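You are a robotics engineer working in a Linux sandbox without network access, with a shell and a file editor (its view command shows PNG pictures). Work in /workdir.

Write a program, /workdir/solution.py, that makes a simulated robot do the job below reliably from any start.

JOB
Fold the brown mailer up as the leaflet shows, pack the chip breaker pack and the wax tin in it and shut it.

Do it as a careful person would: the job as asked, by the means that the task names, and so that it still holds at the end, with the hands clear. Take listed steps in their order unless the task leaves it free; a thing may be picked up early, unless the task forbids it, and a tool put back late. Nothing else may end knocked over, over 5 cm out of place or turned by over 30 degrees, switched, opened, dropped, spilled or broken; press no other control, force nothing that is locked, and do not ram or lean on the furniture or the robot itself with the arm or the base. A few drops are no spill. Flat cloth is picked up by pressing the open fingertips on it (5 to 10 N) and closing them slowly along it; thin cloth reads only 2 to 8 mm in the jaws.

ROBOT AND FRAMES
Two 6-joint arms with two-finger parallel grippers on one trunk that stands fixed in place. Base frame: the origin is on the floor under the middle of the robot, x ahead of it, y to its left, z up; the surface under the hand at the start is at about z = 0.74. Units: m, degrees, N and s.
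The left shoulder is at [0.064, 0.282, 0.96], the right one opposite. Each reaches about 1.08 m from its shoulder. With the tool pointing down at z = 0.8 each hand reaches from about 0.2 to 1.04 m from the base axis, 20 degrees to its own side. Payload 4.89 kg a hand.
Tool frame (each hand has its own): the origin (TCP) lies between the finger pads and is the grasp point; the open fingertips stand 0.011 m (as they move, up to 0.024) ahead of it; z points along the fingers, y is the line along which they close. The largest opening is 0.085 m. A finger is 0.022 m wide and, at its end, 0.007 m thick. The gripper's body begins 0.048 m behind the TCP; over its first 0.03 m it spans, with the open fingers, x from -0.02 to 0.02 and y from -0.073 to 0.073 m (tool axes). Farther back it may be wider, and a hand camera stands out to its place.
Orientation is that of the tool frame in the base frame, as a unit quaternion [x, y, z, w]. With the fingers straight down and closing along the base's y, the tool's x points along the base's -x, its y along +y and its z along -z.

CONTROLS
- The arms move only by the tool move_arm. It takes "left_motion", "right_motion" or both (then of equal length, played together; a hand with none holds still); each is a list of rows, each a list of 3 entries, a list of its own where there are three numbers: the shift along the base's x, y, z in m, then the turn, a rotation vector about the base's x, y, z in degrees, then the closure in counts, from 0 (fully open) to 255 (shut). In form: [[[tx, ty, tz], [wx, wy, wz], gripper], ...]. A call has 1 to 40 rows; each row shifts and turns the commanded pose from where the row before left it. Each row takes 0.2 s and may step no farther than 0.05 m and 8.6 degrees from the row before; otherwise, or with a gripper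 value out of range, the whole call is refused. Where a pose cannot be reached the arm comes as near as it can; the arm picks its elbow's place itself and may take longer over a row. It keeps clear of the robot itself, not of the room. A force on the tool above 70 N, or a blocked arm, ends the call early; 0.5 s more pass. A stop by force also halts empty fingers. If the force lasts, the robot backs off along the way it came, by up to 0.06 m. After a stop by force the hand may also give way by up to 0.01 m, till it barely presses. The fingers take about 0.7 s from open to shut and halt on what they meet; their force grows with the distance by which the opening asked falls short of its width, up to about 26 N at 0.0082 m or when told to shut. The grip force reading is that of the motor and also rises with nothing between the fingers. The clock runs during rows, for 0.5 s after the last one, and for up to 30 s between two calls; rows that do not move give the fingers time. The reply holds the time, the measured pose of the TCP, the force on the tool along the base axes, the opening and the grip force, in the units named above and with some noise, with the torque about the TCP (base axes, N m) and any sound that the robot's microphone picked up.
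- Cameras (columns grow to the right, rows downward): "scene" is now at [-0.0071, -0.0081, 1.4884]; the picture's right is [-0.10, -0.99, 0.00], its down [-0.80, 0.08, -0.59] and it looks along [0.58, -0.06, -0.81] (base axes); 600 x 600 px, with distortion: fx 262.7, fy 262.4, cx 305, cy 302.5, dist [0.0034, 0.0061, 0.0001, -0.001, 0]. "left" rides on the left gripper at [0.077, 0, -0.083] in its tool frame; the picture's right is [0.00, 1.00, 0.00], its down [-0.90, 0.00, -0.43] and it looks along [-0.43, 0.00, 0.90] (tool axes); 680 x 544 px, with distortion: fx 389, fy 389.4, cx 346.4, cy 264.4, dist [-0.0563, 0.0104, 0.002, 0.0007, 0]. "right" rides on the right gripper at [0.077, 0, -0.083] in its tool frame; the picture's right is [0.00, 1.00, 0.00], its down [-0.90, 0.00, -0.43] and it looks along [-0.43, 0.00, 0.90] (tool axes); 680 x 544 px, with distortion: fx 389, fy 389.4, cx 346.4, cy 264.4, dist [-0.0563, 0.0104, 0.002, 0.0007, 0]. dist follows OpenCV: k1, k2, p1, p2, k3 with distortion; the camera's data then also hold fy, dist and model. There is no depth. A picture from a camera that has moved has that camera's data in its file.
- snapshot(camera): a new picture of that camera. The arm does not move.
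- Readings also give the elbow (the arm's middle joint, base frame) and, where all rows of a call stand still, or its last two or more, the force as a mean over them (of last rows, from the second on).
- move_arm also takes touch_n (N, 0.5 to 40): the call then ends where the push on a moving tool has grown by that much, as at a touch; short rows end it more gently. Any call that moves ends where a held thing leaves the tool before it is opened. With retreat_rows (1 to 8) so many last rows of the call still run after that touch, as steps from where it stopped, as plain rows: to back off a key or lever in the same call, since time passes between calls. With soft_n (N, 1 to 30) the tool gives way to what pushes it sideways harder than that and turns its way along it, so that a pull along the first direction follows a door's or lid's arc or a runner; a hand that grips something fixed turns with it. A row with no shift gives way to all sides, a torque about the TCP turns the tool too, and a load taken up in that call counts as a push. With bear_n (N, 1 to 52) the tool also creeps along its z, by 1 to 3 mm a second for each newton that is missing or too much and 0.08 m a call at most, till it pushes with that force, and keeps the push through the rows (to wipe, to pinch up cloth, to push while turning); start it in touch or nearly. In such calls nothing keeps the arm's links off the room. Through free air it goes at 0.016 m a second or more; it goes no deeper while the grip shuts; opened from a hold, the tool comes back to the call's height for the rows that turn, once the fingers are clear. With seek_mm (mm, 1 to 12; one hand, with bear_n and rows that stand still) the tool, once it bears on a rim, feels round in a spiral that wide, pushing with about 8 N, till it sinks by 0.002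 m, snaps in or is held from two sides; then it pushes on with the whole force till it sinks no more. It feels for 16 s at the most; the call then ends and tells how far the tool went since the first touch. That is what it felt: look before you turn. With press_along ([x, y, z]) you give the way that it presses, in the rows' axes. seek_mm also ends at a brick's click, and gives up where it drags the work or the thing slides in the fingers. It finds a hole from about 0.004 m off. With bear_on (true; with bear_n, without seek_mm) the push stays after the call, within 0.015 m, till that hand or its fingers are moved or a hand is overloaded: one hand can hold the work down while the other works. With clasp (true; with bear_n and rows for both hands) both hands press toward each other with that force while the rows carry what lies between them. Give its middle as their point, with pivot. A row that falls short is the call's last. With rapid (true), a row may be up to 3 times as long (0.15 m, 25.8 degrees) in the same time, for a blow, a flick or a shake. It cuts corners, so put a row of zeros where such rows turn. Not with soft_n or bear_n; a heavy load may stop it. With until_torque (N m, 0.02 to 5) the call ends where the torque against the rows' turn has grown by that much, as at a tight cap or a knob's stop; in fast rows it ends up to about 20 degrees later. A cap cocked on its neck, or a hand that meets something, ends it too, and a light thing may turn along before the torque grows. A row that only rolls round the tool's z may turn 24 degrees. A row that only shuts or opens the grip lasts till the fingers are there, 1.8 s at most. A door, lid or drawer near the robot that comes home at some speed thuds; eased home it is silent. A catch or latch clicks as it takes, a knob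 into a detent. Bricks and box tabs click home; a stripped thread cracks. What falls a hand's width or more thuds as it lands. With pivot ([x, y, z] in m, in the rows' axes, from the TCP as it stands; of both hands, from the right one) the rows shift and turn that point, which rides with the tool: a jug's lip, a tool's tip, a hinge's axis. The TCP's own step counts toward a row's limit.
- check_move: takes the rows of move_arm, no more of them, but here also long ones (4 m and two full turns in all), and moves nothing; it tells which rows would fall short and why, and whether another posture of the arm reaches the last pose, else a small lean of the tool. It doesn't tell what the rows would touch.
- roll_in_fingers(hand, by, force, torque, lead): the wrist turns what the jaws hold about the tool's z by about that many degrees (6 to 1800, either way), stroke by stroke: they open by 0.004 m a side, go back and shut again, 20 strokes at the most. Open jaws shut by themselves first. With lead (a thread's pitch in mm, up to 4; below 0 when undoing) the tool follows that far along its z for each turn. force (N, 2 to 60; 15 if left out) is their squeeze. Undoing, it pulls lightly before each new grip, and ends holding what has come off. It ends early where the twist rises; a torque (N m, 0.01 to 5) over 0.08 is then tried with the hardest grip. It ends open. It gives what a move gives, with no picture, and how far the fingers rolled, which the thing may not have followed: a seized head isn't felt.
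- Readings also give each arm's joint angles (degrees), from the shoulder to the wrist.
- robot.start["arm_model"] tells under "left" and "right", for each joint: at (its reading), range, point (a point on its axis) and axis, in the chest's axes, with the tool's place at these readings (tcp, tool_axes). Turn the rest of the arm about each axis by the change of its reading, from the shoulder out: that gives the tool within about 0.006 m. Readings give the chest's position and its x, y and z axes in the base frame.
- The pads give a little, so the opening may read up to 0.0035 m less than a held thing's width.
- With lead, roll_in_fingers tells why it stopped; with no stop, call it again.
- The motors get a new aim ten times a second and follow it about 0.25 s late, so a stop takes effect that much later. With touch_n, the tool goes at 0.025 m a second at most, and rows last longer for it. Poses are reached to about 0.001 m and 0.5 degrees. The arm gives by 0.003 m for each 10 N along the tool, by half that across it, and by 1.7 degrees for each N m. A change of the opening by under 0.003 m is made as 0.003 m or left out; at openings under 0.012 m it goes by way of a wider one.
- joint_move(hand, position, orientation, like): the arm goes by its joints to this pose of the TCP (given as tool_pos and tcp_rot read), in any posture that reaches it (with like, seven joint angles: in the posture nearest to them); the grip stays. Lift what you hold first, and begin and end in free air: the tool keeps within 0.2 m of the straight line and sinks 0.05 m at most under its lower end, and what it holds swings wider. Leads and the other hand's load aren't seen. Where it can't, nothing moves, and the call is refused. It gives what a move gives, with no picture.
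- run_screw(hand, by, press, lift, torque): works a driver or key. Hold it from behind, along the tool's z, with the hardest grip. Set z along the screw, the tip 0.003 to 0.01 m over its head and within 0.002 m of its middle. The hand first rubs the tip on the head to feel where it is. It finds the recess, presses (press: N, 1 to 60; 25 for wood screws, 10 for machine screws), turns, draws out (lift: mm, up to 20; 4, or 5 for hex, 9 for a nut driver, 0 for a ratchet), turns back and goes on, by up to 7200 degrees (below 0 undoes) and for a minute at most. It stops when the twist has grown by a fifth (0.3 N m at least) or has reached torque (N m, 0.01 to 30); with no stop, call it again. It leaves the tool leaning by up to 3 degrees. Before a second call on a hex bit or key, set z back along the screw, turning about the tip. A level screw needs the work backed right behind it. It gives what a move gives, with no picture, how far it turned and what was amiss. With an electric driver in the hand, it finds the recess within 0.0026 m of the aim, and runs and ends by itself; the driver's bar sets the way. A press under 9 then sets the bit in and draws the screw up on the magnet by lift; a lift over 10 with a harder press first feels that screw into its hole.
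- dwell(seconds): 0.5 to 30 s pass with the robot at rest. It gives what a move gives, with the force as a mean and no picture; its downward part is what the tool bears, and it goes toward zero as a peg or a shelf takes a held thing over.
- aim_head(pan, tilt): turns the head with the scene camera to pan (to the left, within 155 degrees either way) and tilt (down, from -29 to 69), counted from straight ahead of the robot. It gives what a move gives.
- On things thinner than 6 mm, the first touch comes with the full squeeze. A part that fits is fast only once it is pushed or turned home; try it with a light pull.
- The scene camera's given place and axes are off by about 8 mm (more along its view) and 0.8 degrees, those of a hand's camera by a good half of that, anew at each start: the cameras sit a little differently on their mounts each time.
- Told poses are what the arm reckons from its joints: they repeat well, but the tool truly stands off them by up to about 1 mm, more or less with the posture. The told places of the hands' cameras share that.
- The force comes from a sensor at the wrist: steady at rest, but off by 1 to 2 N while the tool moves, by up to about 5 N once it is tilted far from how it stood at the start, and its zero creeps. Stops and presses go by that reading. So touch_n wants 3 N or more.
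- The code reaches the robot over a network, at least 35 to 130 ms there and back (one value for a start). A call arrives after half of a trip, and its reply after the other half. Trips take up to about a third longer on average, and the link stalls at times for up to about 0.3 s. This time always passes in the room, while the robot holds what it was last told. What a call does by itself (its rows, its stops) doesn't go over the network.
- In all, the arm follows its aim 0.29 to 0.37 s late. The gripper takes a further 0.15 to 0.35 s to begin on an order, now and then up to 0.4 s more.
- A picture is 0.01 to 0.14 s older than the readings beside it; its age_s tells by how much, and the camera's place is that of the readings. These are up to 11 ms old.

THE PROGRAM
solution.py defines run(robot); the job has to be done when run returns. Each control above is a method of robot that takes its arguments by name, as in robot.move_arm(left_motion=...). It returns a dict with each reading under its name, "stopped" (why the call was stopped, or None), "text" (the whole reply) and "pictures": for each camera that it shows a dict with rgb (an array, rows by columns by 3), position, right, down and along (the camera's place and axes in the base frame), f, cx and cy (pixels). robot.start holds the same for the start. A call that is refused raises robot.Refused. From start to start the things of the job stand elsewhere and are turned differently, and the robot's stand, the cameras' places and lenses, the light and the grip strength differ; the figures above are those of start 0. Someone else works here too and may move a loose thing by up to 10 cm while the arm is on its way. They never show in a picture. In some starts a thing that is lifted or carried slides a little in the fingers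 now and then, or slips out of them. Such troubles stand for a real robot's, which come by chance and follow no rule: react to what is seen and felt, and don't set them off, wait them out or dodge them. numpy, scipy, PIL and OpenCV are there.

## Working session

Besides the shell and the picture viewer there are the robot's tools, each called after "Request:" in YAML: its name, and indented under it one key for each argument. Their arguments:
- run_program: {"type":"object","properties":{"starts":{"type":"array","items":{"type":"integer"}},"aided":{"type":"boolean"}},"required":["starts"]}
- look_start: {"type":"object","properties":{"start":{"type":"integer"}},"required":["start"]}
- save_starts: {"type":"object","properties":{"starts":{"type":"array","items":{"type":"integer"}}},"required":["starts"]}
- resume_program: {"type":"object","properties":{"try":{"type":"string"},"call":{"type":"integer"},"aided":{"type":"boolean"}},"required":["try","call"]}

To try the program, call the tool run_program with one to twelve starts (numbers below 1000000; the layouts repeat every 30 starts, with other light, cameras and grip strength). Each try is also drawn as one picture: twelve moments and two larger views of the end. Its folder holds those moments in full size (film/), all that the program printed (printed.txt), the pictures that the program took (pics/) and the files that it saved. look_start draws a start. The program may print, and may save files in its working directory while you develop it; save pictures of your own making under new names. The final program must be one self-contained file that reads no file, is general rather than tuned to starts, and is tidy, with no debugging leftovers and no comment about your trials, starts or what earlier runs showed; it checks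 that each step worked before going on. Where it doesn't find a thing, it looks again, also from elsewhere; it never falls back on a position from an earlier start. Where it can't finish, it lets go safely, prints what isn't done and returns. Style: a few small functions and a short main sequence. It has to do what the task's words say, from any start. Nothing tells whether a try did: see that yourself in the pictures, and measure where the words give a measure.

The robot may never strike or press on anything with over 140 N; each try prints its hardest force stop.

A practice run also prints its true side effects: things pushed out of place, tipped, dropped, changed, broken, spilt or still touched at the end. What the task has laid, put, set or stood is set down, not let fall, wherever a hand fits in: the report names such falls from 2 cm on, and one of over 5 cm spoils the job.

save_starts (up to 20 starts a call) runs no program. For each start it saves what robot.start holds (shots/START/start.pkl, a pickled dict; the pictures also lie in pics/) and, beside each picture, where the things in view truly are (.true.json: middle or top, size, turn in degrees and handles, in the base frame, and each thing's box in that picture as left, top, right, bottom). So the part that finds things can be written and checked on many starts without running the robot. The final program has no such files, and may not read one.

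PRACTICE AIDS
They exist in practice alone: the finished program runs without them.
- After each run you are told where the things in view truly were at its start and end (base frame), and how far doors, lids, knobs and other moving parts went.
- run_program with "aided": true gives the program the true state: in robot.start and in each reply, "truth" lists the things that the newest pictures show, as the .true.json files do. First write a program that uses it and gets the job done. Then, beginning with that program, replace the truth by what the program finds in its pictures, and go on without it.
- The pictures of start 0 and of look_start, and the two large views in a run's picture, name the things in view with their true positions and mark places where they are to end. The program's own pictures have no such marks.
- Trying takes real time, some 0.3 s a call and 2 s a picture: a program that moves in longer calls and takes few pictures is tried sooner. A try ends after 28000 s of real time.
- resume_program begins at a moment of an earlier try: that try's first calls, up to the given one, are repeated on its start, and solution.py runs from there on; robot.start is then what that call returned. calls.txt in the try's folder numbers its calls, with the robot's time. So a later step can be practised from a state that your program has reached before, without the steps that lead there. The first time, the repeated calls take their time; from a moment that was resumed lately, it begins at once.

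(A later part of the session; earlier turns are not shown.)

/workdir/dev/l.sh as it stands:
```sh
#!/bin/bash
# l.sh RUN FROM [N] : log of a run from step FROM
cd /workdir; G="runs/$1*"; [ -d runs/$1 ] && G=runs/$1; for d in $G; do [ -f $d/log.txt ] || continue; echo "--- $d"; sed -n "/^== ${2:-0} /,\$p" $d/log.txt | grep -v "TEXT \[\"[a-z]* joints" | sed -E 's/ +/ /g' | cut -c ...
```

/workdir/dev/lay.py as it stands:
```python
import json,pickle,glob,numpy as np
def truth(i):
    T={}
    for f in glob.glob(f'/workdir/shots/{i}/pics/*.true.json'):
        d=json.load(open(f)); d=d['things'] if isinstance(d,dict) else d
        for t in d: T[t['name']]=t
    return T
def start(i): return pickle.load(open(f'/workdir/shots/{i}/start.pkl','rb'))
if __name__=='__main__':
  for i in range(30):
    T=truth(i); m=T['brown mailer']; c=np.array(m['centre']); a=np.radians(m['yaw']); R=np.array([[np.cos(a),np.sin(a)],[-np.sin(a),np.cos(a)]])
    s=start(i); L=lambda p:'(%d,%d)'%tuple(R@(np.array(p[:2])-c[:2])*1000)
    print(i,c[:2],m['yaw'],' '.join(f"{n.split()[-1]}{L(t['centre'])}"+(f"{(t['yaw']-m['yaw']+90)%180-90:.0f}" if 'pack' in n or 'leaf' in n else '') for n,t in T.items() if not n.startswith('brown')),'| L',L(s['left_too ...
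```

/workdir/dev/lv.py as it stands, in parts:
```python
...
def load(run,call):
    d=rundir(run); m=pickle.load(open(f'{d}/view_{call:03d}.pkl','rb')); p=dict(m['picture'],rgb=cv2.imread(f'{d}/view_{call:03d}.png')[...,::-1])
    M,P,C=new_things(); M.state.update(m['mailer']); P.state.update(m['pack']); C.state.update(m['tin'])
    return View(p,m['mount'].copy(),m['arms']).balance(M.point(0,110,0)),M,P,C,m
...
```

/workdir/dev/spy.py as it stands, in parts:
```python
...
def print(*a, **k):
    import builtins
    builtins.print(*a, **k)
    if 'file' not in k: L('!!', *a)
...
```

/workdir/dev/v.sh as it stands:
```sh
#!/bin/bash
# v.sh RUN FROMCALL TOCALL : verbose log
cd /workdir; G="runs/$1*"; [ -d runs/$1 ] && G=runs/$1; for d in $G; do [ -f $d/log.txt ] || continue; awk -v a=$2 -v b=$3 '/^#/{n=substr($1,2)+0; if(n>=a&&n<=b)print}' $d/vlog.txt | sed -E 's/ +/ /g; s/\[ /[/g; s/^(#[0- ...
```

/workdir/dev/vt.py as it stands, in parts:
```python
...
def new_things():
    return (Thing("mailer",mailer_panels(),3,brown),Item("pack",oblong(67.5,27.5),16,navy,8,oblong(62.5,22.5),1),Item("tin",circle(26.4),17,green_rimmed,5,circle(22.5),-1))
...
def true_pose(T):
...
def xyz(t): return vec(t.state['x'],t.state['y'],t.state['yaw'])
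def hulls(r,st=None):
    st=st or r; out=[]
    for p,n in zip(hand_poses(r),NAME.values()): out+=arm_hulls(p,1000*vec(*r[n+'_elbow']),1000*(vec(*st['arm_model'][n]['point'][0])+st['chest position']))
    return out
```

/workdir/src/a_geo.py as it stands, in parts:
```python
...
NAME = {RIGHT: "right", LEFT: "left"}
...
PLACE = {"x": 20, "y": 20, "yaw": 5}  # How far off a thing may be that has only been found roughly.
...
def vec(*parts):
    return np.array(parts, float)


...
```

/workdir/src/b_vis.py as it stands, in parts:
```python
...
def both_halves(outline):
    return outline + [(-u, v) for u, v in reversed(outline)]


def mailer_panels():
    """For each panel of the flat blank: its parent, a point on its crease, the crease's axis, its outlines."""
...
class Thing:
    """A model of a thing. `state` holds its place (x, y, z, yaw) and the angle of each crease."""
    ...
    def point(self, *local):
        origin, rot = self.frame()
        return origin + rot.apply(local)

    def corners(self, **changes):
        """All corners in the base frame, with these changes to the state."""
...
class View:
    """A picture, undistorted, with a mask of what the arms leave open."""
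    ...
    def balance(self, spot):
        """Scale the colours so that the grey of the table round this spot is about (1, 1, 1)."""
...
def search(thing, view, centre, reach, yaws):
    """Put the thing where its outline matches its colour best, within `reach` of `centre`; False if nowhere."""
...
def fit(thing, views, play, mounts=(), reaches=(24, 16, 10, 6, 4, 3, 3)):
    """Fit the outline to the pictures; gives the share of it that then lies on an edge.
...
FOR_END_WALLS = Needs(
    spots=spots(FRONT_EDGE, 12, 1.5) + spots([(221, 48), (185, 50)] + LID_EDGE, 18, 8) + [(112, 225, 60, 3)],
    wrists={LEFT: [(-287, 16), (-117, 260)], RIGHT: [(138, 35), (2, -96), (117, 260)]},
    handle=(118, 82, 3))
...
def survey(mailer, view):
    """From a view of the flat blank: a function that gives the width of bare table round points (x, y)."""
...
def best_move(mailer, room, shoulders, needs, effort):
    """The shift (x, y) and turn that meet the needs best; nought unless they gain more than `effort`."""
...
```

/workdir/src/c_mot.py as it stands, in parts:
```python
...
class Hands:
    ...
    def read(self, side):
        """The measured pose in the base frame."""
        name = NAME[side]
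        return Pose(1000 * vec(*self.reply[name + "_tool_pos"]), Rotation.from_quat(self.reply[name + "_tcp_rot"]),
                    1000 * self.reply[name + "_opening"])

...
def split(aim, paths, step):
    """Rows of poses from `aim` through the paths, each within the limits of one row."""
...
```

View /workdir/v/a.png

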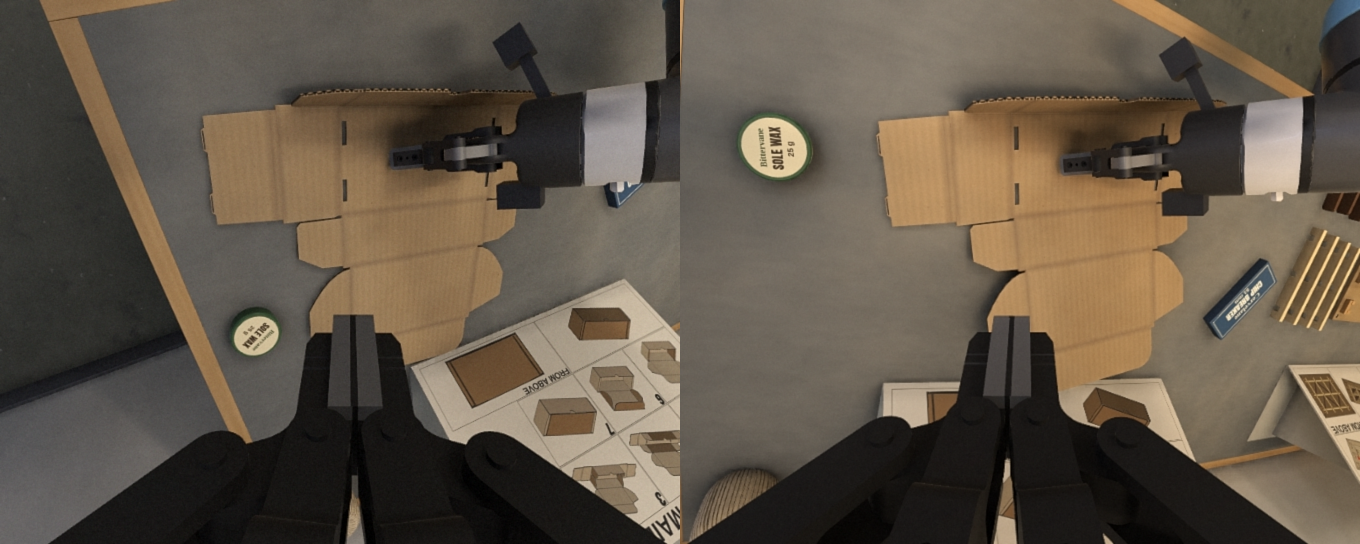

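```bash
cd /workdir; python3 - <<'P'
import cv2,numpy as np
ims=[cv2.resize(cv2.imread(f'shots/{r}/pics/000_scene.png')[100:420,120:480],None,fx=1.7,fy=1.7,interpolation=cv2.INTER_CUBIC) for r in (3,7)]
cv2.imwrite('v/b.png',np.hstack(ims))
P
ls shots/3 shots/3/pics; python3 - <<'P'
import json
for s in (3,7):
    T=json.load(open(f'/workdir/shots/{s}/pics/000_scene.true.json'))
    T=T if isinstance(T,list) else T.get('things',T)
    for t in T:
        if 'mailer ' not in t['name'] or 'leaflet' in t['name']: print(s,t['name'],t.get('centre'),t.get('size'),t.get('yaw'))
P
```

```text
shots/3:
pics
start.pkl

shots/3/pics:
000_left.json
000_left.png
000_left.true.json
000_right.json
000_right.png
000_right.true.json
000_scene.json
000_scene.png
000_scene.true.json
3 brown mailer [0.436, -0.09, 0.741] [0.196, 0.108, 0.003] -101.0
3 chip breaker pack [0.534, 0.267, 0.748] [0.135, 0.055, 0.016] 114.0
3 wax tin [0.569, -0.322, 0.748] [0.054, 0.054, 0.017] -61.0
3 ball of twine [0.855, -0.31, 0.775] [0.073, 0.073, 0.07] -90.0
3 mailer leaflet [0.816, 0.059, 0.873] [0.42, 0.193, 0.265] -93.0
7 brown mailer [0.371, -0.017, 0.742] [0.196, 0.108, 0.003] -100.0
7 chip breaker pack [0.455, 0.295, 0.748] [0.135, 0.055, 0.016] -64.0
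7 wax tin [0.527, -0.272, 0.748] [0.054, 0.054, 0.017] -101.0
7 mailer leaflet [0.742, 0.043, 0.873] [0.42, 0.193, 0.265] -91.0
```

```bash
cd /workdir; cat dev/v4.py; cat dev/vt.py | head -40
```

```text
import re
exec(open('/workdir/dev/vt.py').read())
ims=[]; res={}; ids=[int(a) for a in sys.argv[1:]] or range(30)
for i in ids:
    s=start(i); M,P,C=new_things(); mount=np.zeros(6)
    v=View(s['pictures']['scene'],mount,hulls(s)).balance(vec(560,0)); search(M,v,vec(600,0),500,np.arange(-180,180,6)); v.balance(M.point(0,110,0)); fit(M,[v],dict(x=20,y=20,yaw=5),reaches=(6,4,3))
    sh={k:1000*vec(*s['arm_model'][n]['point'][0]) for k,n in NAME.items()}
    room=survey(M,v); low=M.point(0,0,0)[:2]-560; top=v.from_above(v.rgb,low,(281,281),4.,TABLE); free=room(np.dstack(np.meshgrid(np.arange(281),np.arange(281)))*4.+low)>0
    im=np.uint8(np.clip(top*110,0,255)); im[free==0,0]=200; im=np.ascontiguousarray(im); g=true_pose(truth(i)); G=[]; txt=''
    for needs,e,col in ((FOR_END_WALLS,1.5,(0,255,255)),(FOR_SIDE_WALLS,1,(255,255,0))):
        m=best_move(M,room,sh,needs,e); g=g+m; G.append(g)
        for k,by in zip(PLACE,m): M.state[k]+=by
        q=(M.corners()[:,:2]-low)/4; cv2.drawContours(im,cv2.findContours(paint(free.shape,[q[p] for p in M.prisms]),0,1)[0],-1,col,1)
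        M.state.update({'front wall':80,'back wall':80})
        d=[abs((u+1j*w)*np.exp(1j*np.radians(g[2]))+g[0]+1j*g[1]-(60-420j*k)) for k in NAME for u,w in needs.wrists[k]]
        txt+=f' {"" if m.any() else "="}{g[0]:.0f},{g[1]:.0f},{g[2]:.0f} e{160-.15*(min(d)-319):.0f}'
    T=truth(i); loc=lambda n:(complex(*T[n]['centre'][:2])*1000-complex(g[0],g[1]))*np.exp(-1j*np.radians(g[2])); p,t=loc('chip breaker pack'),loc('wax tin'); txt+=f" P{p.real:.0f},{p.imag:.0f},{(T['chip breaker pack']['yaw']-g[2]+90)%180-90:.0f} T{t.real:.0f},{t.imag:.0f}"
    im=np.ascontiguousarray(im.transpose(1,0,2)[::-1,::-1][30:200,15:-15]); cv2.putText(im,str(i),(5,15),0,0.5,(255,255,255),1); ims.append(im)
    res[i]=G; print(i,txt,end=' | ' if i%2==0 else '\n')
if len(ids)==30: pickle.dump(res,open('/workdir/dev/goals.pkl','wb'))
cv2.imwrite('v/a.png',(np.vstack([np.hstack(ims[k:k+6]) for k in range(0,30,6)]) if len(ids)==30 else cv2.resize(np.hstack([i[:,30:-30] for i in ims]),None,fx=2.5,fy=2.5))[...,::-1])
import sys,time,pickle; sys.path[:0]=['/workdir/dev']
for f in ('a_geo','b_vis'): exec(open(f'/workdir/src/{f}.py').read())
from lay import truth,start
np.set_printoptions(precision=2,suppress=True,linewidth=200)
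def new_things():
    return (Thing("mailer",mailer_panels(),3,brown),Item("pack",oblong(67.5,27.5),16,navy,8,oblong(62.5,22.5),1),Item("tin",circle(26.4),17,green_rimmed,5,circle(22.5),-1))
def hand_poses(r): return [Pose(1000*vec(*r[n+'_tool_pos']),Rotation.from_quat(r[n+'_tcp_rot']),1000*r[n+'_opening']) for n in NAME.values()]
def draw(thing,view,sc=1):
    im=np.uint8(np.clip(view.rgb*110,0,255)); im[view.open==0,2]=120; im=cv2.resize(im,None,fx=sc,fy=sc,interpolation=cv2.INTER_CUBIC)
    px=view.project(thing.corners()); w,n=outline_points(thing,view,px)
    if len(w):
        e=edge_offsets(thing,view,w@px,n,3)
        for p,x in zip(w@px,e): cv2.circle(im,tuple(np.int32((p+.5)*sc)),1,(0,255,0) if abs(x)<1 else (255,255,0) if abs(x)<2 else (255,0,0),-1)
    return im
def true_pose(T):
    "flat blank pose from many panel centres/pivots"
    T={t['name']:t for t in T} if isinstance(T,list) else T; m=T['brown mailer']
    loc={'front wall':(0,-54),'back wall':(0,54),'left outer wall':(-98.3,0),'right outer wall':(98.3,0)}
    for k,q in (('wall top',157.4),('inner wall',164.1)):
        for s,n in NAME.items():
            if abs(T.get(f'brown mailer {n} outer wall',{}).get('now',9))<1: loc[f'{n} {k}']=(q*s,0)
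    P=[((0,0),m['centre'][:2])]+[(v,T['brown mailer '+k]['pivot'][:2]) for k,v in loc.items() if 'brown mailer '+k in T]
    a=np.array([p[0] for p in P])/1000; c=np.array([p[1] for p in P]); a0=a-a.mean(0); c0=c-c.mean(0); y0=np.radians(m['yaw']); w=0.002
    yaw=np.degrees(np.arctan2((a0[:,0]*c0[:,1]-a0[:,1]*c0[:,0]).sum()+w*np.sin(y0),(a0*c0).sum()+w*np.cos(y0)))
    return vec(*(c.mean(0)-turn(UP,yaw).apply([*a.mean(0),0])[:2])*1000,yaw)
def xyz(t): return vec(t.state['x'],t.state['y'],t.state['yaw'])
def hulls(r,st=None):
    st=st or r; out=[]
    for p,n in zip(hand_poses(r),NAME.values()): out+=arm_hulls(p,1000*vec(*r[n+'_elbow']),1000*(vec(*st['arm_model'][n]['point'][0])+st['chest position']))
    return out
```

```bash
cd /workdir; cat > dev/v8.py <<'P'
# true gap between the blank and the leaflet before/after the planned slides (with repeated surveys ignored)
exec(open('/workdir/dev/vt.py').read())
ids=[int(a) for a in sys.argv[1:]] or range(30); ims=[]
def gap(M,T):
    t=T.get('mailer leaflet')
    if not t: return np.nan
    S=Thing('m',mailer_panels(),3,brown); S.state.update({k:M.state[k] for k in PLACE}); c=S.corners()[:,:2]
    pts=np.vstack([c[p[:len(p)//2]]*(1-f)+np.roll(c[p[:len(p)//2]],1,0)*f for p in S.prisms for f in np.linspace(0,1,8)])
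    z=(pts[:,0]+1j*pts[:,1]-complex(*t['centre'][:2])*1000)*np.exp(-1j*np.radians(t['yaw'])); a=np.abs(z.real)-500*t['size'][0]; b=np.abs(z.imag)-500*t['size'][1]
    return (np.hypot(np.maximum(a,0),np.maximum(b,0))+np.minimum(np.maximum(a,b),0)).min()
for i in ids:
    s=start(i); M,P,C=new_things(); mount=np.zeros(6); T=truth(i)
    v=View(s['pictures']['scene'],mount,hulls(s)).balance(vec(560,0)); search(M,v,vec(600,0),500,np.arange(-180,180,6)); v.balance(M.point(0,110,0)); fit(M,[v],dict(x=20,y=20,yaw=5),reaches=(6,4,3))
    sh={k:1000*vec(*s['arm_model'][n]['point'][0]) for k,n in NAME.items()}
    room=survey(M,v); G=Thing('m',mailer_panels(),3,brown); G.state.update(zip(PLACE,true_pose(T))); g0=gap(G,T)
    edge=lambda: room(vec(*[M.point(u,w,0)[:2] for u,w in both_halves([(77,265),(25,270)])])[None]).min()
    r0=edge(); m=best_move(M,room,sh,FOR_END_WALLS,1.5)
    for k,by in zip(PLACE,m): M.state[k]+=by; G.state[k]+=by
    g=xyz(G); d=[abs((u+1j*w)*np.exp(1j*np.radians(g[2]))+g[0]+1j*g[1]-(60-420j*k)) for k in NAME for u,w in FOR_END_WALLS.wrists[k]]
    print(f'{i:2d} gap {g0:4.0f} room {r0:3.0f} move {m[0]:4.0f} {m[1]:4.0f} {m[2]:3.0f} -> gap {gap(G,T):4.0f} room {edge():3.0f} at {g[0]:.0f},{g[1]:4.0f},{g[2]:4.0f} e{160-.15*(min(d)-319):.0f}',end=' | ' if i%2==0 else '\n')
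P
python3 dev/v8.py
```

```text
 0 gap   29 room  23 move    0    0   0 -> gap   29 room  23 at 551,  -8,-103 e123 |  1 gap   36 room  18 move   10  -10   3 -> gap   23 room  12 at 412, -29, -85 e151
 2 gap  nan room  50 move   10   10 -24 -> gap  nan room  44 at 405,  -4, -89 e151 |  3 gap   -1 room  17 move    0    0   0 -> gap   -1 room  17 at 436, -90,-101 e144
 4 gap    2 room  16 move    0    0   0 -> gap    2 room  16 at 357,  10,-108 e147 |  5 gap  nan room  81 move   60   50 -24 -> gap  nan room  23 at 375, 117, -92 e157
 6 gap  nan room  16 move    0    0   0 -> gap  nan room  16 at 466,  53, -73 e155 |  7 gap   -4 room  17 move    0    0   0 -> gap   -4 room  17 at 371, -17,-100 e147
 8 gap  nan room  20 move   10  -40   6 -> gap  nan room  27 at 493, -16, -90 e137 |  9 gap   15 room  16 move    0    0   0 -> gap   15 room  16 at 559,  63,-118 e121
10 gap  nan room  77 move   20    0 -15 -> gap  nan room  61 at 572, -39, -89 e125 | 11 gap   90 room  84 move   10    0  30 -> gap   66 room  45 at 335, -61, -93 e153
12 gap   53 room  54 move   20    0   6 -> gap   36 room  37 at 385,  76, -93 e153 | 13 gap  nan room  21 move   10   20 -15 -> gap  nan room  17 at 406, 110, -93 e151
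14 gap  nan room  38 move    0   40 -27 -> gap  nan room  31 at 402, -97, -86 e148 | 15 gap   -0 room  16 move    0    0   0 -> gap   -0 room  16 at 400,  -5, -88 e152
16 gap    9 room  16 move    0    0   0 -> gap    9 room  16 at 367,  21, -93 e154 | 17 gap   79 room  68 move   30  -20  12 -> gap   49 room  41 at 347, -25, -97 e152
18 gap   57 room  16 move   20    0 -45 -> gap   18 room  15 at 364,  88, -98 e154 | 19 gap   15 room  17 move    0   40 -18 -> gap   21 room  18 at 459,   3, -93 e141
20 gap   31 room  27 move   10   10   6 -> gap   28 room  20 at 353,  -6, -96 e153 | 21 gap   10 room  17 move    0    0   0 -> gap   10 room  17 at 471,  57, -78 e152
22 gap  nan room  33 move   20    0  12 -> gap  nan room  18 at 459, -73, -89 e139 | 23 gap   78 room  22 move   20  -10 -12 -> gap   63 room  53 at 389,  50, -90 e155
24 gap  nan room  20 move   10    0 -33 -> gap  nan room  28 at 410, 195, -90 e152 | 25 gap   49 room  56 move   20    0  15 -> gap   33 room  38 at 393, -30, -90 e150
26 gap  nan room  16 move    0    0   0 -> gap  nan room  16 at 463,  83, -86 e147 | 27 gap   47 room  20 move  -10  -60  12 -> gap   29 room  15 at 587,   2, -96 e120
28 gap  nan room  18 move  -50 -110  21 -> gap  nan room  18 at 608,-101, -77 e126 | 29 gap  nan room  38 move   20    0 -12 -> gap  nan room  26 at 457, -38, -89 e142
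```

```bash
cd /workdir; W=230 dev/l.sh 049_start13 10 12; W=210 dev/v.sh 049_start13 196 283 | sed -E 's/>(pry|press|withdraw|view_from):[0-9]+//g; s/^(#[0-9]+) [0-9]+>/\1 /' | grep -v "view_from\| 69[0-9] " | head -70
```

```text
--- runs/049_start13
== 10 raise_side (-1,) #166 t=361
 look l #172 err [-0.3 -1.4 -0.3] [0.88] 
 look l #185 err [ 0.1 -1.2 -0.2] [0.88] Loutwal=42(42)
== 11 lock_side (-1,) #187 t=412
 look r #189 err [-0.2 -1.3 0.3] [0.96] 
 look l #196 err [-0.4 -1.1 -0.4] [0.98] 
 look l #217 err [-0.2 -0.1 -0.2] [0.88] Lbacear=93(85) Loutwal=40(35) Lwaltop=91(43) Linnwal=87(69)
!! lock_side: the left outer wall stands at only 40 degrees
 look r #221 err [ 0. -0.6 0.4] [0.82] frowal=78(92) bacwal=79(89) Lbacear=92(85) Lwaltop=87(42) Linnwal=87(67)
 look l #230 err [-0.5 -0.1 -0.2] [0.87] Lwaltop=86(42) Linnwal=86(67)
 look l #251 err [-0.4 -0.7 -0.4] [0.9] Loutwal=51(51) Lwaltop=91(42) Linnwal=87(70)
!! lock_side: the left outer wall stands at only 51 degrees
#197 crown:969 r [94.4 2.6 47.2] F[-0.9 -2.3 11.2] w24.4 l [-181.3 -1.7 36.8] F[0.7 0.9 0.9] w0.0 
#198 crown:970 r [94.4 2.5 47.1] F[-0.4 -2.1 11.3] w24.4 l [-105.2 -0.4 72.1] F[-1.6 0.1 0.3] w0.0 Loutwal=90
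#199 crown:971 r [94.3 1.8 47. ] F[-0.9 -2.4 10.3] w24.4 l [-92.7 -0.8 63.6] F[-2.6 -9. 41.5] w0.0 Linnwal=24 Lwaltop=69
#201 crown:974 r [94.3 2.4 46.9] F[0.6 -1.8 10.9] w24.4 l [-213.5 -1. 116.8] F[0.3 0.3 -0.3] w0.0 Linnwal=26 Lwaltop=42
#202 roll_in:991 r [94.7 2.3 47. ] F[-0.8 -2.2 10.5] w24.4 l [-167.3 -1.4 67.6] F[1.2 0.8 1.7] w85.3 Loutwal=51
#203 roll_in:992 r [95.2 2.6 46.9] F[-0. -1.8 9.8] w24.4 l [-83.6 -0.8 73.6] F[1.1 0.4 1.6] w60.3 Loutwal=86
#204 roll_in:993 r [95. 2.5 47.3] F[-0.8 -2.2 10.7] w23.1 l [-91.4 -1.2 20.4] F[2.4 0.2 -0.7] w28.1 Lfroear=89 Linnwal=93 Loutwal=89 Lwaltop=72 Rbacear=93 Rfroear=96
#205 latch:1004 r [94.7 2.5 47.1] F[-1. -2.1 10.1] w24.4 l [-92.8 -0.7 20.9] F[6. 1.5 -1.4] w9.1 Linnwal=120 Loutwal=90 Lwaltop=60
#206 latch:1006>push:596 r [94.9 2.1 47.1] F[-1.1 -1.8 9.4] w24.4 l [-92.8 -0.6 20.7] F[1.6 -6.9 37.1] w9.1 
#207 latch:1006>push:596 r [94.9 2. 47.3] F[-1. -1.9 9.4] w24.4 l [-92.8 0.1 17.2] F[3.8 -7.4 40.8] w9.1 Linnwal=116 Lwaltop=63
#208 latch:1006>push:596 r [95. 2. 47.2] F[-0.8 -2.2 9.4] w24.4 l [-93. 0.8 13.3] F[3.8 -5.7 40.5] w9.1 Linnwal=114 Lwaltop=66
#209 latch:1009 r [94.8 2.6 47.4] F[0.2 -1.4 10. ] w24.4 l [-93. 0.7 13.2] F[-0.3 1.5 3.9] w9.1 
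#210 latch:1010 r [94.8 2.6 47.3] F[-0.1 -1.9 10.1] w24.4 l [-92.8 0.4 14.8] F[1.3 0.2 0.8] w35.9 Linnwal=101 Loutwal=89 Lwaltop=62
#211 latch:1011 r [94.8 2.6 46.9] F[-0.7 -1.2 9. ] w24.4 l [-94.1 -0.7 76.4] F[0.4 0.2 -0.5] w35.9 Lbacear=89 Linnwal=67 Loutwal=52 Lwaltop=42 lid=-7
#212 1026 r [94.6 2.6 46.7] F[-1. -1.3 9.5] w24.4 l [-93.9 -0.8 73.3] F[0.7 0.2 -0.2] w0.0 Linnwal=69 Loutwal=39 Rbacear=92
#213 1027 r [94.7 2.2 46.7] F[-1.4 -1.7 8.8] w24.4 l [-93.7 0. 58.6] F[1.4 -4.5 24.8] w0.0 Lbacear=87 Linnwal=81 Loutwal=31 Lwaltop=46
#214 1028 r [94.7 2.5 46.6] F[-0.8 -1.2 8.7] w24.4 l [-94.3 -1.1 73.2] F[0.4 0.5 -0.3] w0.0 Lbacear=85 Linnwal=69 Loutwal=35 Lwaltop=43 Rfroear=95
#215 1029 r [94.5 2.4 46.5] F[0.8 -1.6 9.4] w24.4 l [-199.3 9.4 278.2] F[1.1 0.4 0.5] w0.0 
#216 1029 r [94.5 2.4 46.5] F[0.3 -1.5 9.4] w24.4 l [-199.2 9.4 278.1] F[1.2 0.3 0.4] w0.0 
#220 hold_ears:951 r [199.9 10. 279. ] F[-1.2 -1.8 -0.7] w0.0 
#222 hold_ears:952 r [94.9 0.1 71.1] F[0.3 -1.1 -0.1] w61.1 bacwal=78 frowal=78
#223 hold_ears:955 r [94. 0.8 49.7] F[0.4 -1.4 6.7] w22.4 bacwal=87 frowal=87 lid=-3
#224 hold_ears:956>push:596 r [93.8 0.6 49.3] F[0.5 -0.9 8.9] w22.1 
#225 hold_ears:956>push:596 r [93.7 1.3 48.4] F[0.6 -1. 10.2] w22.4 frowal=88 lid=-5
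#226 hold_ears:956>push:596 r [93.8 1.4 48. ] F[-1.5 -1.1 10.7] w22.4 bacwal=88
#227 hold_ears:956>push:596 r [93.9 1.4 47.8] F[0.1 -0.9 10.8] w22.9 
#228 hold_ears:956>push:596 r [93.9 1.9 46.9] F[-1.6 -0.7 12.1] w23.7 frowal=91 lid=-8
#229 hold_ears:960 r [93.5 0.9 46.8] F[-0.3 -1. 11.4] w23.7 l [-199.2 8.7 278.6] F[1.1 0.6 0.6] w0.0 
#231 crown:969 r [93.5 0.9 46.5] F[-1.2 -1.3 10.6] w23.7 l [-179.9 -1.4 36.4] F[0.9 0.9 1.1] w0.0 bacwal=90 Rfroear=95
#232 crown:970 r [93.5 0.9 46.4] F[-1.2 -1.4 10.3] w23.7 l [-103.6 -1.2 71.4] F[0.5 0.1 0.8] w0.0 Loutwal=45
#233 crown:971 r [93.6 0.2 46.7] F[-1.7 -0.9 9.6] w23.7 l [-91.9 -1.5 61.5] F[-2.9 -9.3 39.8] w0.0 Lbacear=92 Lfroear=94 Linnwal=92 Loutwal=53 Lwaltop=29
#235 crown:974 r [93.7 0.7 46.6] F[-0.5 -1.3 10.5] w23.7 l [-212.7 -1. 116.6] F[0.5 -0.2 0. ] w0.0 Lbacear=110 Lfroear=112 Linnwal=67 Loutwal=55 Lwaltop=39
#236 roll_in:991 r [93.6 0.7 46.6] F[-0.9 -1.3 10.1] w23.7 l [-166.5 -1.6 66.7] F[1.3 1.1 2.3] w85.3 Lbacear=91 Lfroear=94 Loutwal=51
#237 roll_in:992 r [93.6 0.7 45.8] F[-1.1 -1. 8.6] w23.9 l [-82.3 -1.7 72.7] F[1.1 1.2 2.2] w60.3 Loutwal=86 Rbacear=95 Rfroear=97
#238 roll_in:993 r [93.8 0.7 45.8] F[-1.2 -1. 8.5] w23.9 l [-90.6 -1.2 19.6] F[1.8 -0.4 -0.6] w28.3 Lfroear=90 Linnwal=107 Loutwal=89 Lwaltop=58
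#239 latch:1004 r [93.5 0.5 45.5] F[-2.2 -1.9 8.2] w23.9 l [-92.5 -1.2 19.5] F[4.6 1.3 -0.9] w9.1 Linnwal=120
#240 latch:1006>push:596 r [93.7 0.2 45.5] F[-1.9 -0.9 7.3] w23.7 l [-92.5 -1.2 19.1] F[1.5 -5.9 34.3] w9.1 Lwaltop=60
#241 latch:1006>push:596 r [93.8 0.4 45.4] F[-2. -1.9 8.4] w23.9 l [-92.4 -0.2 15.4] F[0.6 -7.2 40.9] w9.1 Linnwal=117 Lwaltop=63
#242 latch:1006>push:596 r [93.8 0.5 45.4] F[-1.6 -2.2 8.3] w23.9 l [-92.1 0.4 11.4] F[0.1 -4.6 40.7] w9.1 Linnwal=115 Lwaltop=65
#243 latch:1009 r [93.9 0.9 45.4] F[-0.9 -1.6 8.6] w23.9 l [-92. -0.3 11.3] F[-3.2 1.9 4.1] w9.1 
#244 latch:1010 r [93.8 1. 45.4] F[-0.7 -1.6 8.9] w23.9 l [-91.8 -0.5 12.9] F[1.2 0.3 0.5] w35.9 Linnwal=102 Lwaltop=62
#245 latch:1011 r [93.7 1. 45.4] F[-1.1 -0.8 8.5] w23.9 l [-93.4 -1.5 76.2] F[0.4 0.1 -0.2] w35.9 Linnwal=70 Loutwal=52 Lwaltop=42
#246 1026 r [93.8 1. 45.4] F[-1.2 -1.1 8.5] w23.9 l [-93.6 -1.6 73.1] F[0.5 0.1 0. ] w0.0 
#247 1027 r [93.7 0.5 45.4] F[-1.7 -0.8 7.5] w23.9 l [-93.1 -1.5 60.3] F[-2. -7. 32.4] w0.0 Linnwal=76 Lwaltop=44
#248 1028 r [93.9 0.9 45.4] F[-1. -0.8 8.3] w23.9 l [-93.3 -1.7 72.7] F[0.7 0.2 -0.3] w0.0 Linnwal=70 Lwaltop=42
#249 1029 r [93.8 0.9 45.3] F[-0.7 -1.1 8.9] w23.9 l [-197.8 8.1 278.2] F[1.1 0.3 0.3] w0.0 
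#250 1029 r [93.9 1. 45.3] F[-1. -1. 8.5] w23.9 l [-197.8 8.1 277.9] F[1.3 0.3 0.4] w0.0 
#254 hold_ears:951 r [199.8 10.4 279.5] F[-1.7 -1. -0.4] w0.0 
#256 hold_ears:952 r [94.3 -0.4 71. ] F[-0.6 -0.2 -0.2] w60.8 bacwal=78 frowal=78
#257 hold_ears:955 r [94.3 0.9 49.7] F[0.5 0.2 5.6] w22.4 bacwal=87 frowal=86 lid=-4
#258 hold_ears:956>push:596 r [94.1 1.2 49.3] F[0.9 0.4 8.8] w22.4 
#259 hold_ears:956>push:596 r [94.2 1.5 48.7] F[-0.7 -0.2 10.5] w22.4 
#260 hold_ears:956>push:596 r [94. 1.4 48.2] F[1.1 -0.5 11.2] w22.4 frowal=88 lid=-6 Rbacear=93
#261 hold_ears:956>push:596 r [94.2 1.2 47.9] F[-0.7 -0.7 11.4] w22.4 
#262 hold_ears:956>push:596 r [94.2 1.3 47.7] F[1. -0.7 11.4] w23.7 bacwal=89
#263 hold_ears:956>push:596 r [94.1 1.3 47.6] F[1. -0.9 11.3] w23.7 
#264 hold_ears:960 r [94.1 1.2 47.6] F[1.2 -0.6 10.9] w23.7 l [-198.7 8.3 277.6] F[1.1 0.6 0.7] w0.0 
#266 crown:969 r [94. 2.1 46.7] F[0.3 -0.8 10.4] w23.7 l [-179.9 -2.4 35.1] F[1.1 0.2 1.2] w0.0 frowal=90
#267 crown:970 r [94.1 2. 46.7] F[0.5 -0.7 10.6] w23.7 l [-103.3 -2.3 70.4] F[0.6 0.2 0.8] w0.0 
#268 crown:971 r [94. 1.3 46.8] F[-0.1 -0.2 9.7] w23.7 l [-91.4 -1.8 60.8] F[-2.9 -8.4 39.8] w0.0 Lbacear=97 Lfroear=97 Linnwal=93 Loutwal=55 Lwaltop=28 lid=-8
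#270 crown:974 r [94. 1.9 46.6] F[0.6 -0.6 10. ] w23.7 l [-211.8 -2.4 114.8] F[1. 0.3 -0.4] w0.0 Lbacear=111 Lfroear=112 Linnwal=70 Loutwal=57 Lwaltop=38
#271 roll_in:991 r [94. 1.9 46.5] F[0.8 -1.1 10.4] w23.7 l [-165.7 -2.7 66.4] F[1.3 0.9 1.9] w85.3 Lbacear=91 Lfroear=94 Loutwal=51
#272 roll_in:992 r [94. 1.7 46.4] F[0.8 -0.4 10.1] w23.7 l [-81.6 -2.3 72.5] F[1.1 0.7 2.6] w60.3 Loutwal=87 Rbacear=96 Rfroear=96
#273 roll_in:993 r [94.1 1.7 46.3] F[0.7 -0.8 9.5] w23.7 l [-90. -2.3 19.1] F[-0.3 -1.2 -0.4] w26.5 Lfroear=90 Linnwal=108 Loutwal=90 Lwaltop=58
#274 latch:1004 r [93.5 1.6 46. ] F[-1.2 -1.2 8.3] w23.7 l [-91.7 -1.7 19.2] F[5.3 1.2 -0.5] w9.1 Linnwal=120 Rbacear=99 Rfroear=99
#275 latch:1006>push:596 r [93.8 1.4 46. ] F[-1.5 -0.7 7.5] w23.7 l [-91.5 -0.9 15.4] F[1.5 -2.2 25.6] w9.1 Lwaltop=62
#276 latch:1006>push:596 r [93.9 1.3 46. ] F[-1.2 -0.9 7.5] w23.7 l [-91.6 -0.3 8. ] F[1.1 -3.1 30.7] w9.1 Linnwal=116 Lwaltop=64
#277 latch:1009 r [94. 1.6 46.1] F[-0.6 -1.5 8.5] w22.9 l [-90.7 -1.3 8.1] F[-5.8 3. 8.3] w9.1 
#278 latch:1010 r [94. 1.7 46.1] F[-0.6 -0.8 8.9] w23.7 l [-90.5 -1.4 9.5] F[1.1 0.5 0.5] w35.9 Lbacear=89 Linnwal=104 Lwaltop=61
#279 latch:1011 r [93.7 1.8 46.2] F[-1.4 -1. 8.3] w22.9 l [-92.9 -2.6 75.5] F[0.5 0.2 0.2] w35.9 Linnwal=71 Loutwal=52 Lwaltop=42
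```

```bash
cd /workdir; cat > dev/crown.py <<'P'
import re,sys,glob
for d in sorted(sum([glob.glob(f'/workdir/runs/{a}*') for a in sys.argv[1:]],[])):
    A={}; out=[]; k=0; side=None
    for l in open(d+'/vlog.txt'):
        m=re.match(r'== \d+ lock_side \((-?1)',l)
        if m: side='L' if m.group(1)=='-1' else 'R'; k=0
        elif l.startswith('=='): side=None
        A.update({a:int(b) for a,b in re.findall(r'(\w+)=(-?\d+)(?![\d(])',l)} if l.startswith('#') else {})
        if not side or not l.startswith('#'): continue
        h=re.search(' '+side.lower()+r' \[(.*?)\] F\[(.*?)\] w([\d.]+)',l)
        if not h: continue
        p=[float(x) for x in h.group(1).split()]; f=[float(x) for x in h.group(2).split()]; a='%d/%d/%d'%tuple(A.get(side+n,0) for n in('outwal','waltop','innwal'))
        if '>crown' in l:
            k+=1
            if k%4==2: out.append(f'\n{d[15:]:12s}{side} u{abs(p[0]):.0f} z{p[2]:.0f} {a}')
            if k%4==3: out.append(f'| u{abs(p[0]):.1f} z{p[2]:.1f} F{f[0]*(1 if side=="R" else -1):.0f},{f[2]:.0f} {a} |')
            if k%4==0: out.append(a+' |')
        elif '>push' in l and 'hold' not in l: out.append(f'{f[2]:.0f}:{A.get(side+"waltop")}'+('*' if 'click' in l else ''))
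    print(*out,end='')
P
python3 dev/crown.py 048 049
```

```text
48_start11  L u106 z73 90/1/27 | u93.4 z63.7 F8,39 90/68/25 | 90/41/27 | 35:60 45:69 46:70 
48_start11  R u106 z72 90/3/27 | u93.9 z61.0 F-0,34 89/96/27 | 89/56/27 | 36:81* 37:83
48_start14  L u104 z72 90/4/25 | u90.5 z61.0 F2,30 90/94/25 | 90/55/25 | 24:82* 38:82 
48_start14  R u106 z72 90/3/25 | u93.3 z60.6 F1,36 90/96/25 | 90/57/25 | 34:82* 34:82
48_start17  L u105 z72 90/1/27 | u91.8 z61.1 F0,33 90/95/27 | 90/55/27 | 40:66 47:70 47:81* 48:84 48:86 
48_start17  R u105 z72 90/5/31 | u91.7 z60.9 F1,36 90/96/28 | 90/56/28 | 40:70 46:82* 47:84 47:86 48:88
48_start18  L u105 z71 90/1/26 | u92.5 z61.1 F-0,37 90/95/26 | 90/57/26 |
48_start24  L u105 z72 90/5/27 | u93.5 z63.0 F3,42 90/70/23 | 89/42/25 | 40:68 42:82* 44:84 45:86 
48_start24  R u106 z73 90/1/30 | u92.6 z60.9 F1,30 90/95/30 | 90/55/30 | 36:60 42:80* 46:80
48_start27  L u106 z71 90/1/26 | u93.8 z60.9 F0,32 90/95/26 | 90/56/26 | 32:67 44:82* 46:84 
48_start27  R u105 z72 90/5/29 | u91.6 z60.9 F0,31 90/95/29 | 90/56/29 | 37:60 44:80* 48:80 48:84
48_start28  L u105 z72 90/1/27 | u92.4 z61.5 F-0,27 90/94/27 | 90/55/27 | 34:64 42:81* 46:83 
48_start28  R u106 z72 90/1/26 | u93.9 z60.8 F1,31 90/96/26 | 90/56/26 | 36:65 44:82* 47:84 46:87
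48_start4   L u105 z72 90/1/25 | u91.9 z61.0 F-0,32 90/95/25 | 90/56/25 | 37:81* 44:82 44:85 
48_start4   R u105 z72 90/5/29 | u92.5 z61.0 F0,35 90/95/27 | 90/56/27 | 39:75 46:82* 46:82 47:85 47:85
48_start5   L u106 z72 90/1/26 | u92.9 z60.6 F0,34 90/96/26 | 90/56/26 | 30:82* 31:82 
48_start5   R u105 z72 90/6/32 | u90.7 z60.9 F-0,32 90/95/28 | 90/56/28 | 23:81* 34:81
49_start10  L u105 z73 90/4/25 | u91.1 z61.1 F1,28 90/94/25 | 90/55/25 | 29:81* 34:83 
49_start10  R u105 z72 90/6/30 | u92.0 z60.9 F1,32 90/96/27 | 90/56/27 | 36:80* 39:80 39:83
49_start12  L u107 z72 89/1/27 | u93.9 z60.9 F-1,33 89/94/27 | 89/55/27 | 40:63 45:81* 49:82 
49_start12  R u106 z72 90/1/26 | u93.5 z60.8 F0,32 90/95/26 | 90/55/26 | 37:80* 45:80 45:83 45:83
49_start13  L u105 z72 90/1/26 | u92.7 z63.6 F3,42 90/69/24 | 90/42/26 | 37:60 41:63 40:66 
49_start13  L u104 z71 45/43/67 | u91.9 z61.5 F3,40 53/29/92 | 55/39/67 | 34:60 41:63 41:65 
49_start13  L u103 z70 52/42/70 | u91.4 z60.8 F3,40 55/28/93 | 57/38/70 | 26:62 31:64 
49_start13  L u102 z70 52/42/71 | u89.7 z60.6 F2,40 57/26/94 | 57/38/71 | 34:60 40:63 40:66
49_start18  L u106 z72 89/1/26 | u93.3 z61.4 F0,37 89/93/26 | 89/55/26 | 26:82* 26:84 
49_start18  R u106 z72 90/4/26 | u92.4 z61.1 F1,34 90/94/26 | 90/55/26 | 27:81* 26:83
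49_start2   L u105 z73 90/5/28 | u91.6 z61.1 F0,34 90/95/26 | 90/55/26 | 24:81* 25:83 
49_start2   R u104 z72 90/5/28 | u91.7 z60.9 F1,33 90/96/26 | 90/56/26 | 25:80* 25:80
49_start4   L u104 z72 90/5/29 | u91.4 z60.8 F0,36 90/95/27 | 90/55/27 | 32:82* 33:82 
49_start4   R u106 z72 90/4/26 | u92.5 z61.0 F-0,33 90/95/26 | 90/55/26 | 40:80* 45:80 46:83 46:83
49_start6   L u105 z72 90/1/26 | u92.9 z60.8 F0,32 90/95/26 | 90/55/26 | 36:78 44:82* 44:84 
49_start6   R u105 z72 90/3/27 | u92.2 z61.0 F-1,31 90/94/27 | 90/55/27 | 28:81* 44:81
49_start8   L u105 z72 90/1/27 | u92.7 z63.6 F4,39 90/68/27 | 90/41/27 | 24:69 24:72 
49_start8   R u104 z72 90/1/26 | u91.0 z60.5 F0,30 90/95/26 | 90/56/26 | 25:82* 27:82
```

```bash
cd /workdir; for r in 048_start11 048_start24 049_start13 049_start8 048_start17 048_start27 049_start12 049_start6; do echo $r; awk '/^== 11/{p=1} /^== 12/{p=0} p' runs/$r/vlog.txt | grep -E "hold_ears:[0-9]+ |hold_ears.*push|crown|look l" | head -12 | awk '/crown/{c++} c<=3' | sed -E 's/ +/ /g; s/\[ /[/g; s/lock_side:[0-9]+>//; s/ w[0-9.]+//g; s/:[0-9]+//g' | tail -n +2 | cut -c1-170; done
```

```text
048_start11
#209 hold_ears r [95.3 0.4 48.8] F[0.3 -0.7 6.8] bacwal=88 frowal=90 lid=-4 Rwin=-1
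#210 hold_ears>push r [95.3 0.9 48.3] F[0.5 -1.5 9.4] 
#211 hold_ears>push r [95.1 1.4 48.3] F[1.4 -0.7 9.9] 
#212 hold_ears>push r [95.1 1.6 47.7] F[1.4 -0.6 11.2] frowal=92 lid=-6
#213 hold_ears>push r [95.1 1.6 47.4] F[1.2 -0.5 11.9] bacwal=90
 look l #215 err [0.8 0.4 0.2] [0.96] 
#216 crown r [94.2 0.4 47.2] F[1.5 -1. 13.6] l [-182. -0.5 37.7] F[-2. 0.6 -0.8] 
#217 crown r [94.3 0.1 47. ] F[1.1 -0.8 13.5] l [-106.5 -1. 72.7] F[-2.3 0.6 1. ] Loutwal=90
#218 crown r [94.2 -0.4 47.1] F[1.5 -0.9 12.3] l [-93.4 -0.5 63.7] F[-7.7 -5.8 38.9] Linnwal=25 Lwaltop=68 lid=-8
048_start24
#185 hold_ears r [94.7 0.5 49. ] F[1. -1.3 7.6] bacwal=87 frowal=90 lid=-4 Rwin=-0
#186 hold_ears>push r [94.5 0.2 48.8] F[0.9 -0.6 9.2] 
#187 hold_ears>push r [94.2 0.7 48.2] F[1.5 -1.2 10.8] 
#188 hold_ears>push r [94.1 0.4 47.7] F[1.3 -1.2 10.6] lid=-5
#189 hold_ears>push r [94.5 0.4 47.6] F[-0.6 -1.3 10.6] bacwal=89 frowal=92
#190 hold_ears>push r [94.1 -0.1 46.9] F[1.8 -1.4 12.3] lid=-7
 look l #192 err [-0.2 -0. -0.4] [0.97] 
#193 crown r [92.8 -0.8 46.7] F[-0.2 -1.4 11.7] l [-181.1 -2. 37.2] F[0.3 0.8 0.3] 
#194 crown r [92.9 -0.5 46.7] F[-0.3 -1.4 11.3] l [-104.9 -1.5 72.1] F[-3.2 0.1 0.7] Linnwal=27 Loutwal=90 Lwaltop=5
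#195 crown r [93.1 -0.8 46.8] F[-0.6 -1.2 10.9] l [-93.5 -0.5 63. ] F[-3.1 -9.4 42.1] Linnwal=23 Lwaltop=70
049_start13
#191 hold_ears r [94.7 0.8 49.2] F[0.2 -2.6 7.9] bacwal=88 frowal=89 lid=-4 Rfroear=95 Rwin=-1
#192 hold_ears>push r [94.7 0.9 49.2] F[0.1 -2.4 8. ] 
#193 hold_ears>push r [94.2 1.6 48.2] F[-1.7 -2.4 10. ] lid=-7
#194 hold_ears>push r [94.2 1.9 47.6] F[0.2 -2. 12.4] bacwal=90 frowal=92
 look l #196 err [-0.4 -1.1 -0.4] [0.98] 
#197 crown r [94.4 2.6 47.2] F[-0.9 -2.3 11.2] l [-181.3 -1.7 36.8] F[0.7 0.9 0.9] 
#198 crown r [94.4 2.5 47.1] F[-0.4 -2.1 11.3] l [-105.2 -0.4 72.1] F[-1.6 0.1 0.3] Loutwal=90
#199 crown r [94.3 1.8 47. ] F[-0.9 -2.4 10.3] l [-92.7 -0.8 63.6] F[-2.6 -9. 41.5] Linnwal=24 Lwaltop=69
049_start8
#178 hold_ears r [94. 1. 49.1] F[0.3 -0.8 6.1] bacwal=86 frowal=89 lid=-2 Rwin=-1
#179 hold_ears>push r [94. 0.8 48.9] F[0.7 -0.1 7.2] 
#180 hold_ears>push r [94.2 1.4 48. ] F[1.1 -0.9 10.4] lid=-4
#181 hold_ears>push r [93.8 1.3 47. ] F[0.9 -1.1 11.2] bacwal=88 frowal=91
#182 hold_ears>push r [94. 1.4 46.7] F[-0.8 -1. 11.7] lid=-6
 look l #184 err [-0.3 0.7 -0.1] [0.97] 
#185 crown r [95.8 -0. 46.3] F[-0.6 -0.9 10.5] l [-182.2 1.2 37.3] F[1.3 0.7 -0.1] 
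#186 crown r [95.7 -0.2 46.2] F[0.5 -1.1 10.6] l [-105. 0.8 72.5] F[-1.6 0.6 -0.5] Loutwal=90
#187 crown r [95.7 -0.8 46.3] F[-0. -1. 9.8] l [-92.7 1.3 63.6] F[-3.6 -8.4 39. ] Lwaltop=68
048_start17
#183 hold_ears r [94.1 0.4 48.8] F[0.8 -0.3 7. ] bacwal=87 frowal=86 lid=-4
#184 hold_ears>push r [94.1 0.3 48.5] F[1.2 -0.6 9.2] 
#185 hold_ears>push r [94.2 1.3 48.1] F[1.5 -0.7 9.7] frowal=88 lid=-6
#186 hold_ears>push r [94.1 1.4 47.5] F[1.7 -0.5 10.4] bacwal=89
#187 hold_ears>push r [94.2 0.7 47.1] F[-0.5 -0.5 10.7] lid=-7
#188 hold_ears>push r [93.9 1.3 46.8] F[1.4 -0.6 11. ] frowal=89
 look l #190 err [-1. -1.5 -0.6] [0.97] 
#191 crown r [94.9 3.7 46. ] F[1.4 -0.6 11.6] l [-181.6 0.4 37.6] F[-1.6 1.5 -0.9] 
#192 crown r [94.7 3.6 45.8] F[0.7 -0.5 10.9] l [-104.6 -0. 72.5] F[-2.5 1. -0.6] bacwal=91 Loutwal=90
#193 crown r [94.7 3.3 45.7] F[0.4 -0.3 10.2] l [-91.8 0.6 61.1] F[-0.2 -2.7 32.9] Lwaltop=95 lid=-9
048_start27
#192 hold_ears r [93.9 1.2 49.8] F[0.6 0.4 7. ] bacwal=87 frowal=84 lid=-4 Rwin=-1
#193 hold_ears>push r [94.1 1.2 49.6] F[-0.9 -0.4 8.4] 
#194 hold_ears>push r [94. 1.6 48.5] F[1.2 -0.3 10.4] lid=-6
#195 hold_ears>push r [94.1 1.5 48.4] F[-0.4 -0.6 10.6] bacwal=88 frowal=86
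#196 hold_ears>push r [94.1 1.8 47.8] F[-0.7 -0.4 11.7] lid=-7
 look l #198 err [-1. -1.4 -0.5] [0.86] 
#199 crown r [96.8 3.8 47.4] F[-0.9 -0.4 10.5] l [-182.8 0.3 36.3] F[0.8 -1.9 0.3] 
#200 crown r [96.3 4. 47.4] F[1. -0.4 10.7] l [-105.6 0.3 71.4] F[0. -1.1 1.4] Loutwal=90
#201 crown r [96.4 3.4 47.3] F[-1.1 -0.2 9.8] l [-93.8 0.9 60.9] F[-0.1 -7.1 31.8] Lwaltop=95
049_start12
#186 hold_ears r [95.3 1.4 49.6] F[-1.7 -0.5 8.9] bacwal=87 frowal=83 lid=-4 Rwin=-1
#187 hold_ears>push r [95. 1.5 49.5] F[0.4 -0.5 9.7] 
#188 hold_ears>push r [95.1 1.5 49.2] F[-1.4 -0.7 10.9] 
#189 hold_ears>push r [94.9 1.7 48.9] F[-1.2 -0.6 11.6] 
 look l #191 err [-0.5 -4.1 -1.4] [0.87] 
#192 crown r [95. 8.2 48.2] F[-0.8 -0.9 10.6] l [-183.5 -0.4 36.9] F[-1.3 0.5 -1.6] bacwal=89
#193 crown r [95. 8.1 48.2] F[-0.5 -0.7 10.6] l [-107.3 -0.3 72.3] F[-2. 0.7 -1. ] Loutwal=89
#194 crown r [95.1 7.7 48.2] F[-0.6 -0.4 9.9] l [-93.9 0.3 60.9] F[1. -7. 33.1] Lwaltop=94
049_start6
#172 hold_ears r [94.3 1.3 48.8] F[0.2 -1.2 7.6] bacwal=88 frowal=89 lid=-5 Rwin=-1
#173 hold_ears>push r [94.3 1.1 48.5] F[0.7 -0.2 9.2] 
#174 hold_ears>push r [94.3 1. 48.1] F[1. -0.6 10.9] 
#175 hold_ears>push r [94.2 1.5 47.8] F[1.2 -0.8 11.4] lid=-6
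#176 hold_ears>push r [94.1 1.3 47.6] F[1.1 -1. 11.6] 
 look l #178 err [-0.6 0.6 -0.1] [0.98] 
#179 crown r [96. -0.2 47.1] F[-0.2 -1. 10.7] l [-182.4 0.1 36.8] F[0.1 0.6 0.3] bacwal=90 frowal=91
#180 crown r [95.9 -0.3 47. ] F[0.5 -0.7 10.7] l [-105.3 1.2 71.9] F[-1.5 1. 0.6] Loutwal=90
#181 crown r [95.9 -0.7 47. ] F[0.2 -0.5 9.7] l [-92.9 1. 60.8] F[-0. -6.2 31.9] Lwaltop=95 lid=-8 Rfroear=95
```

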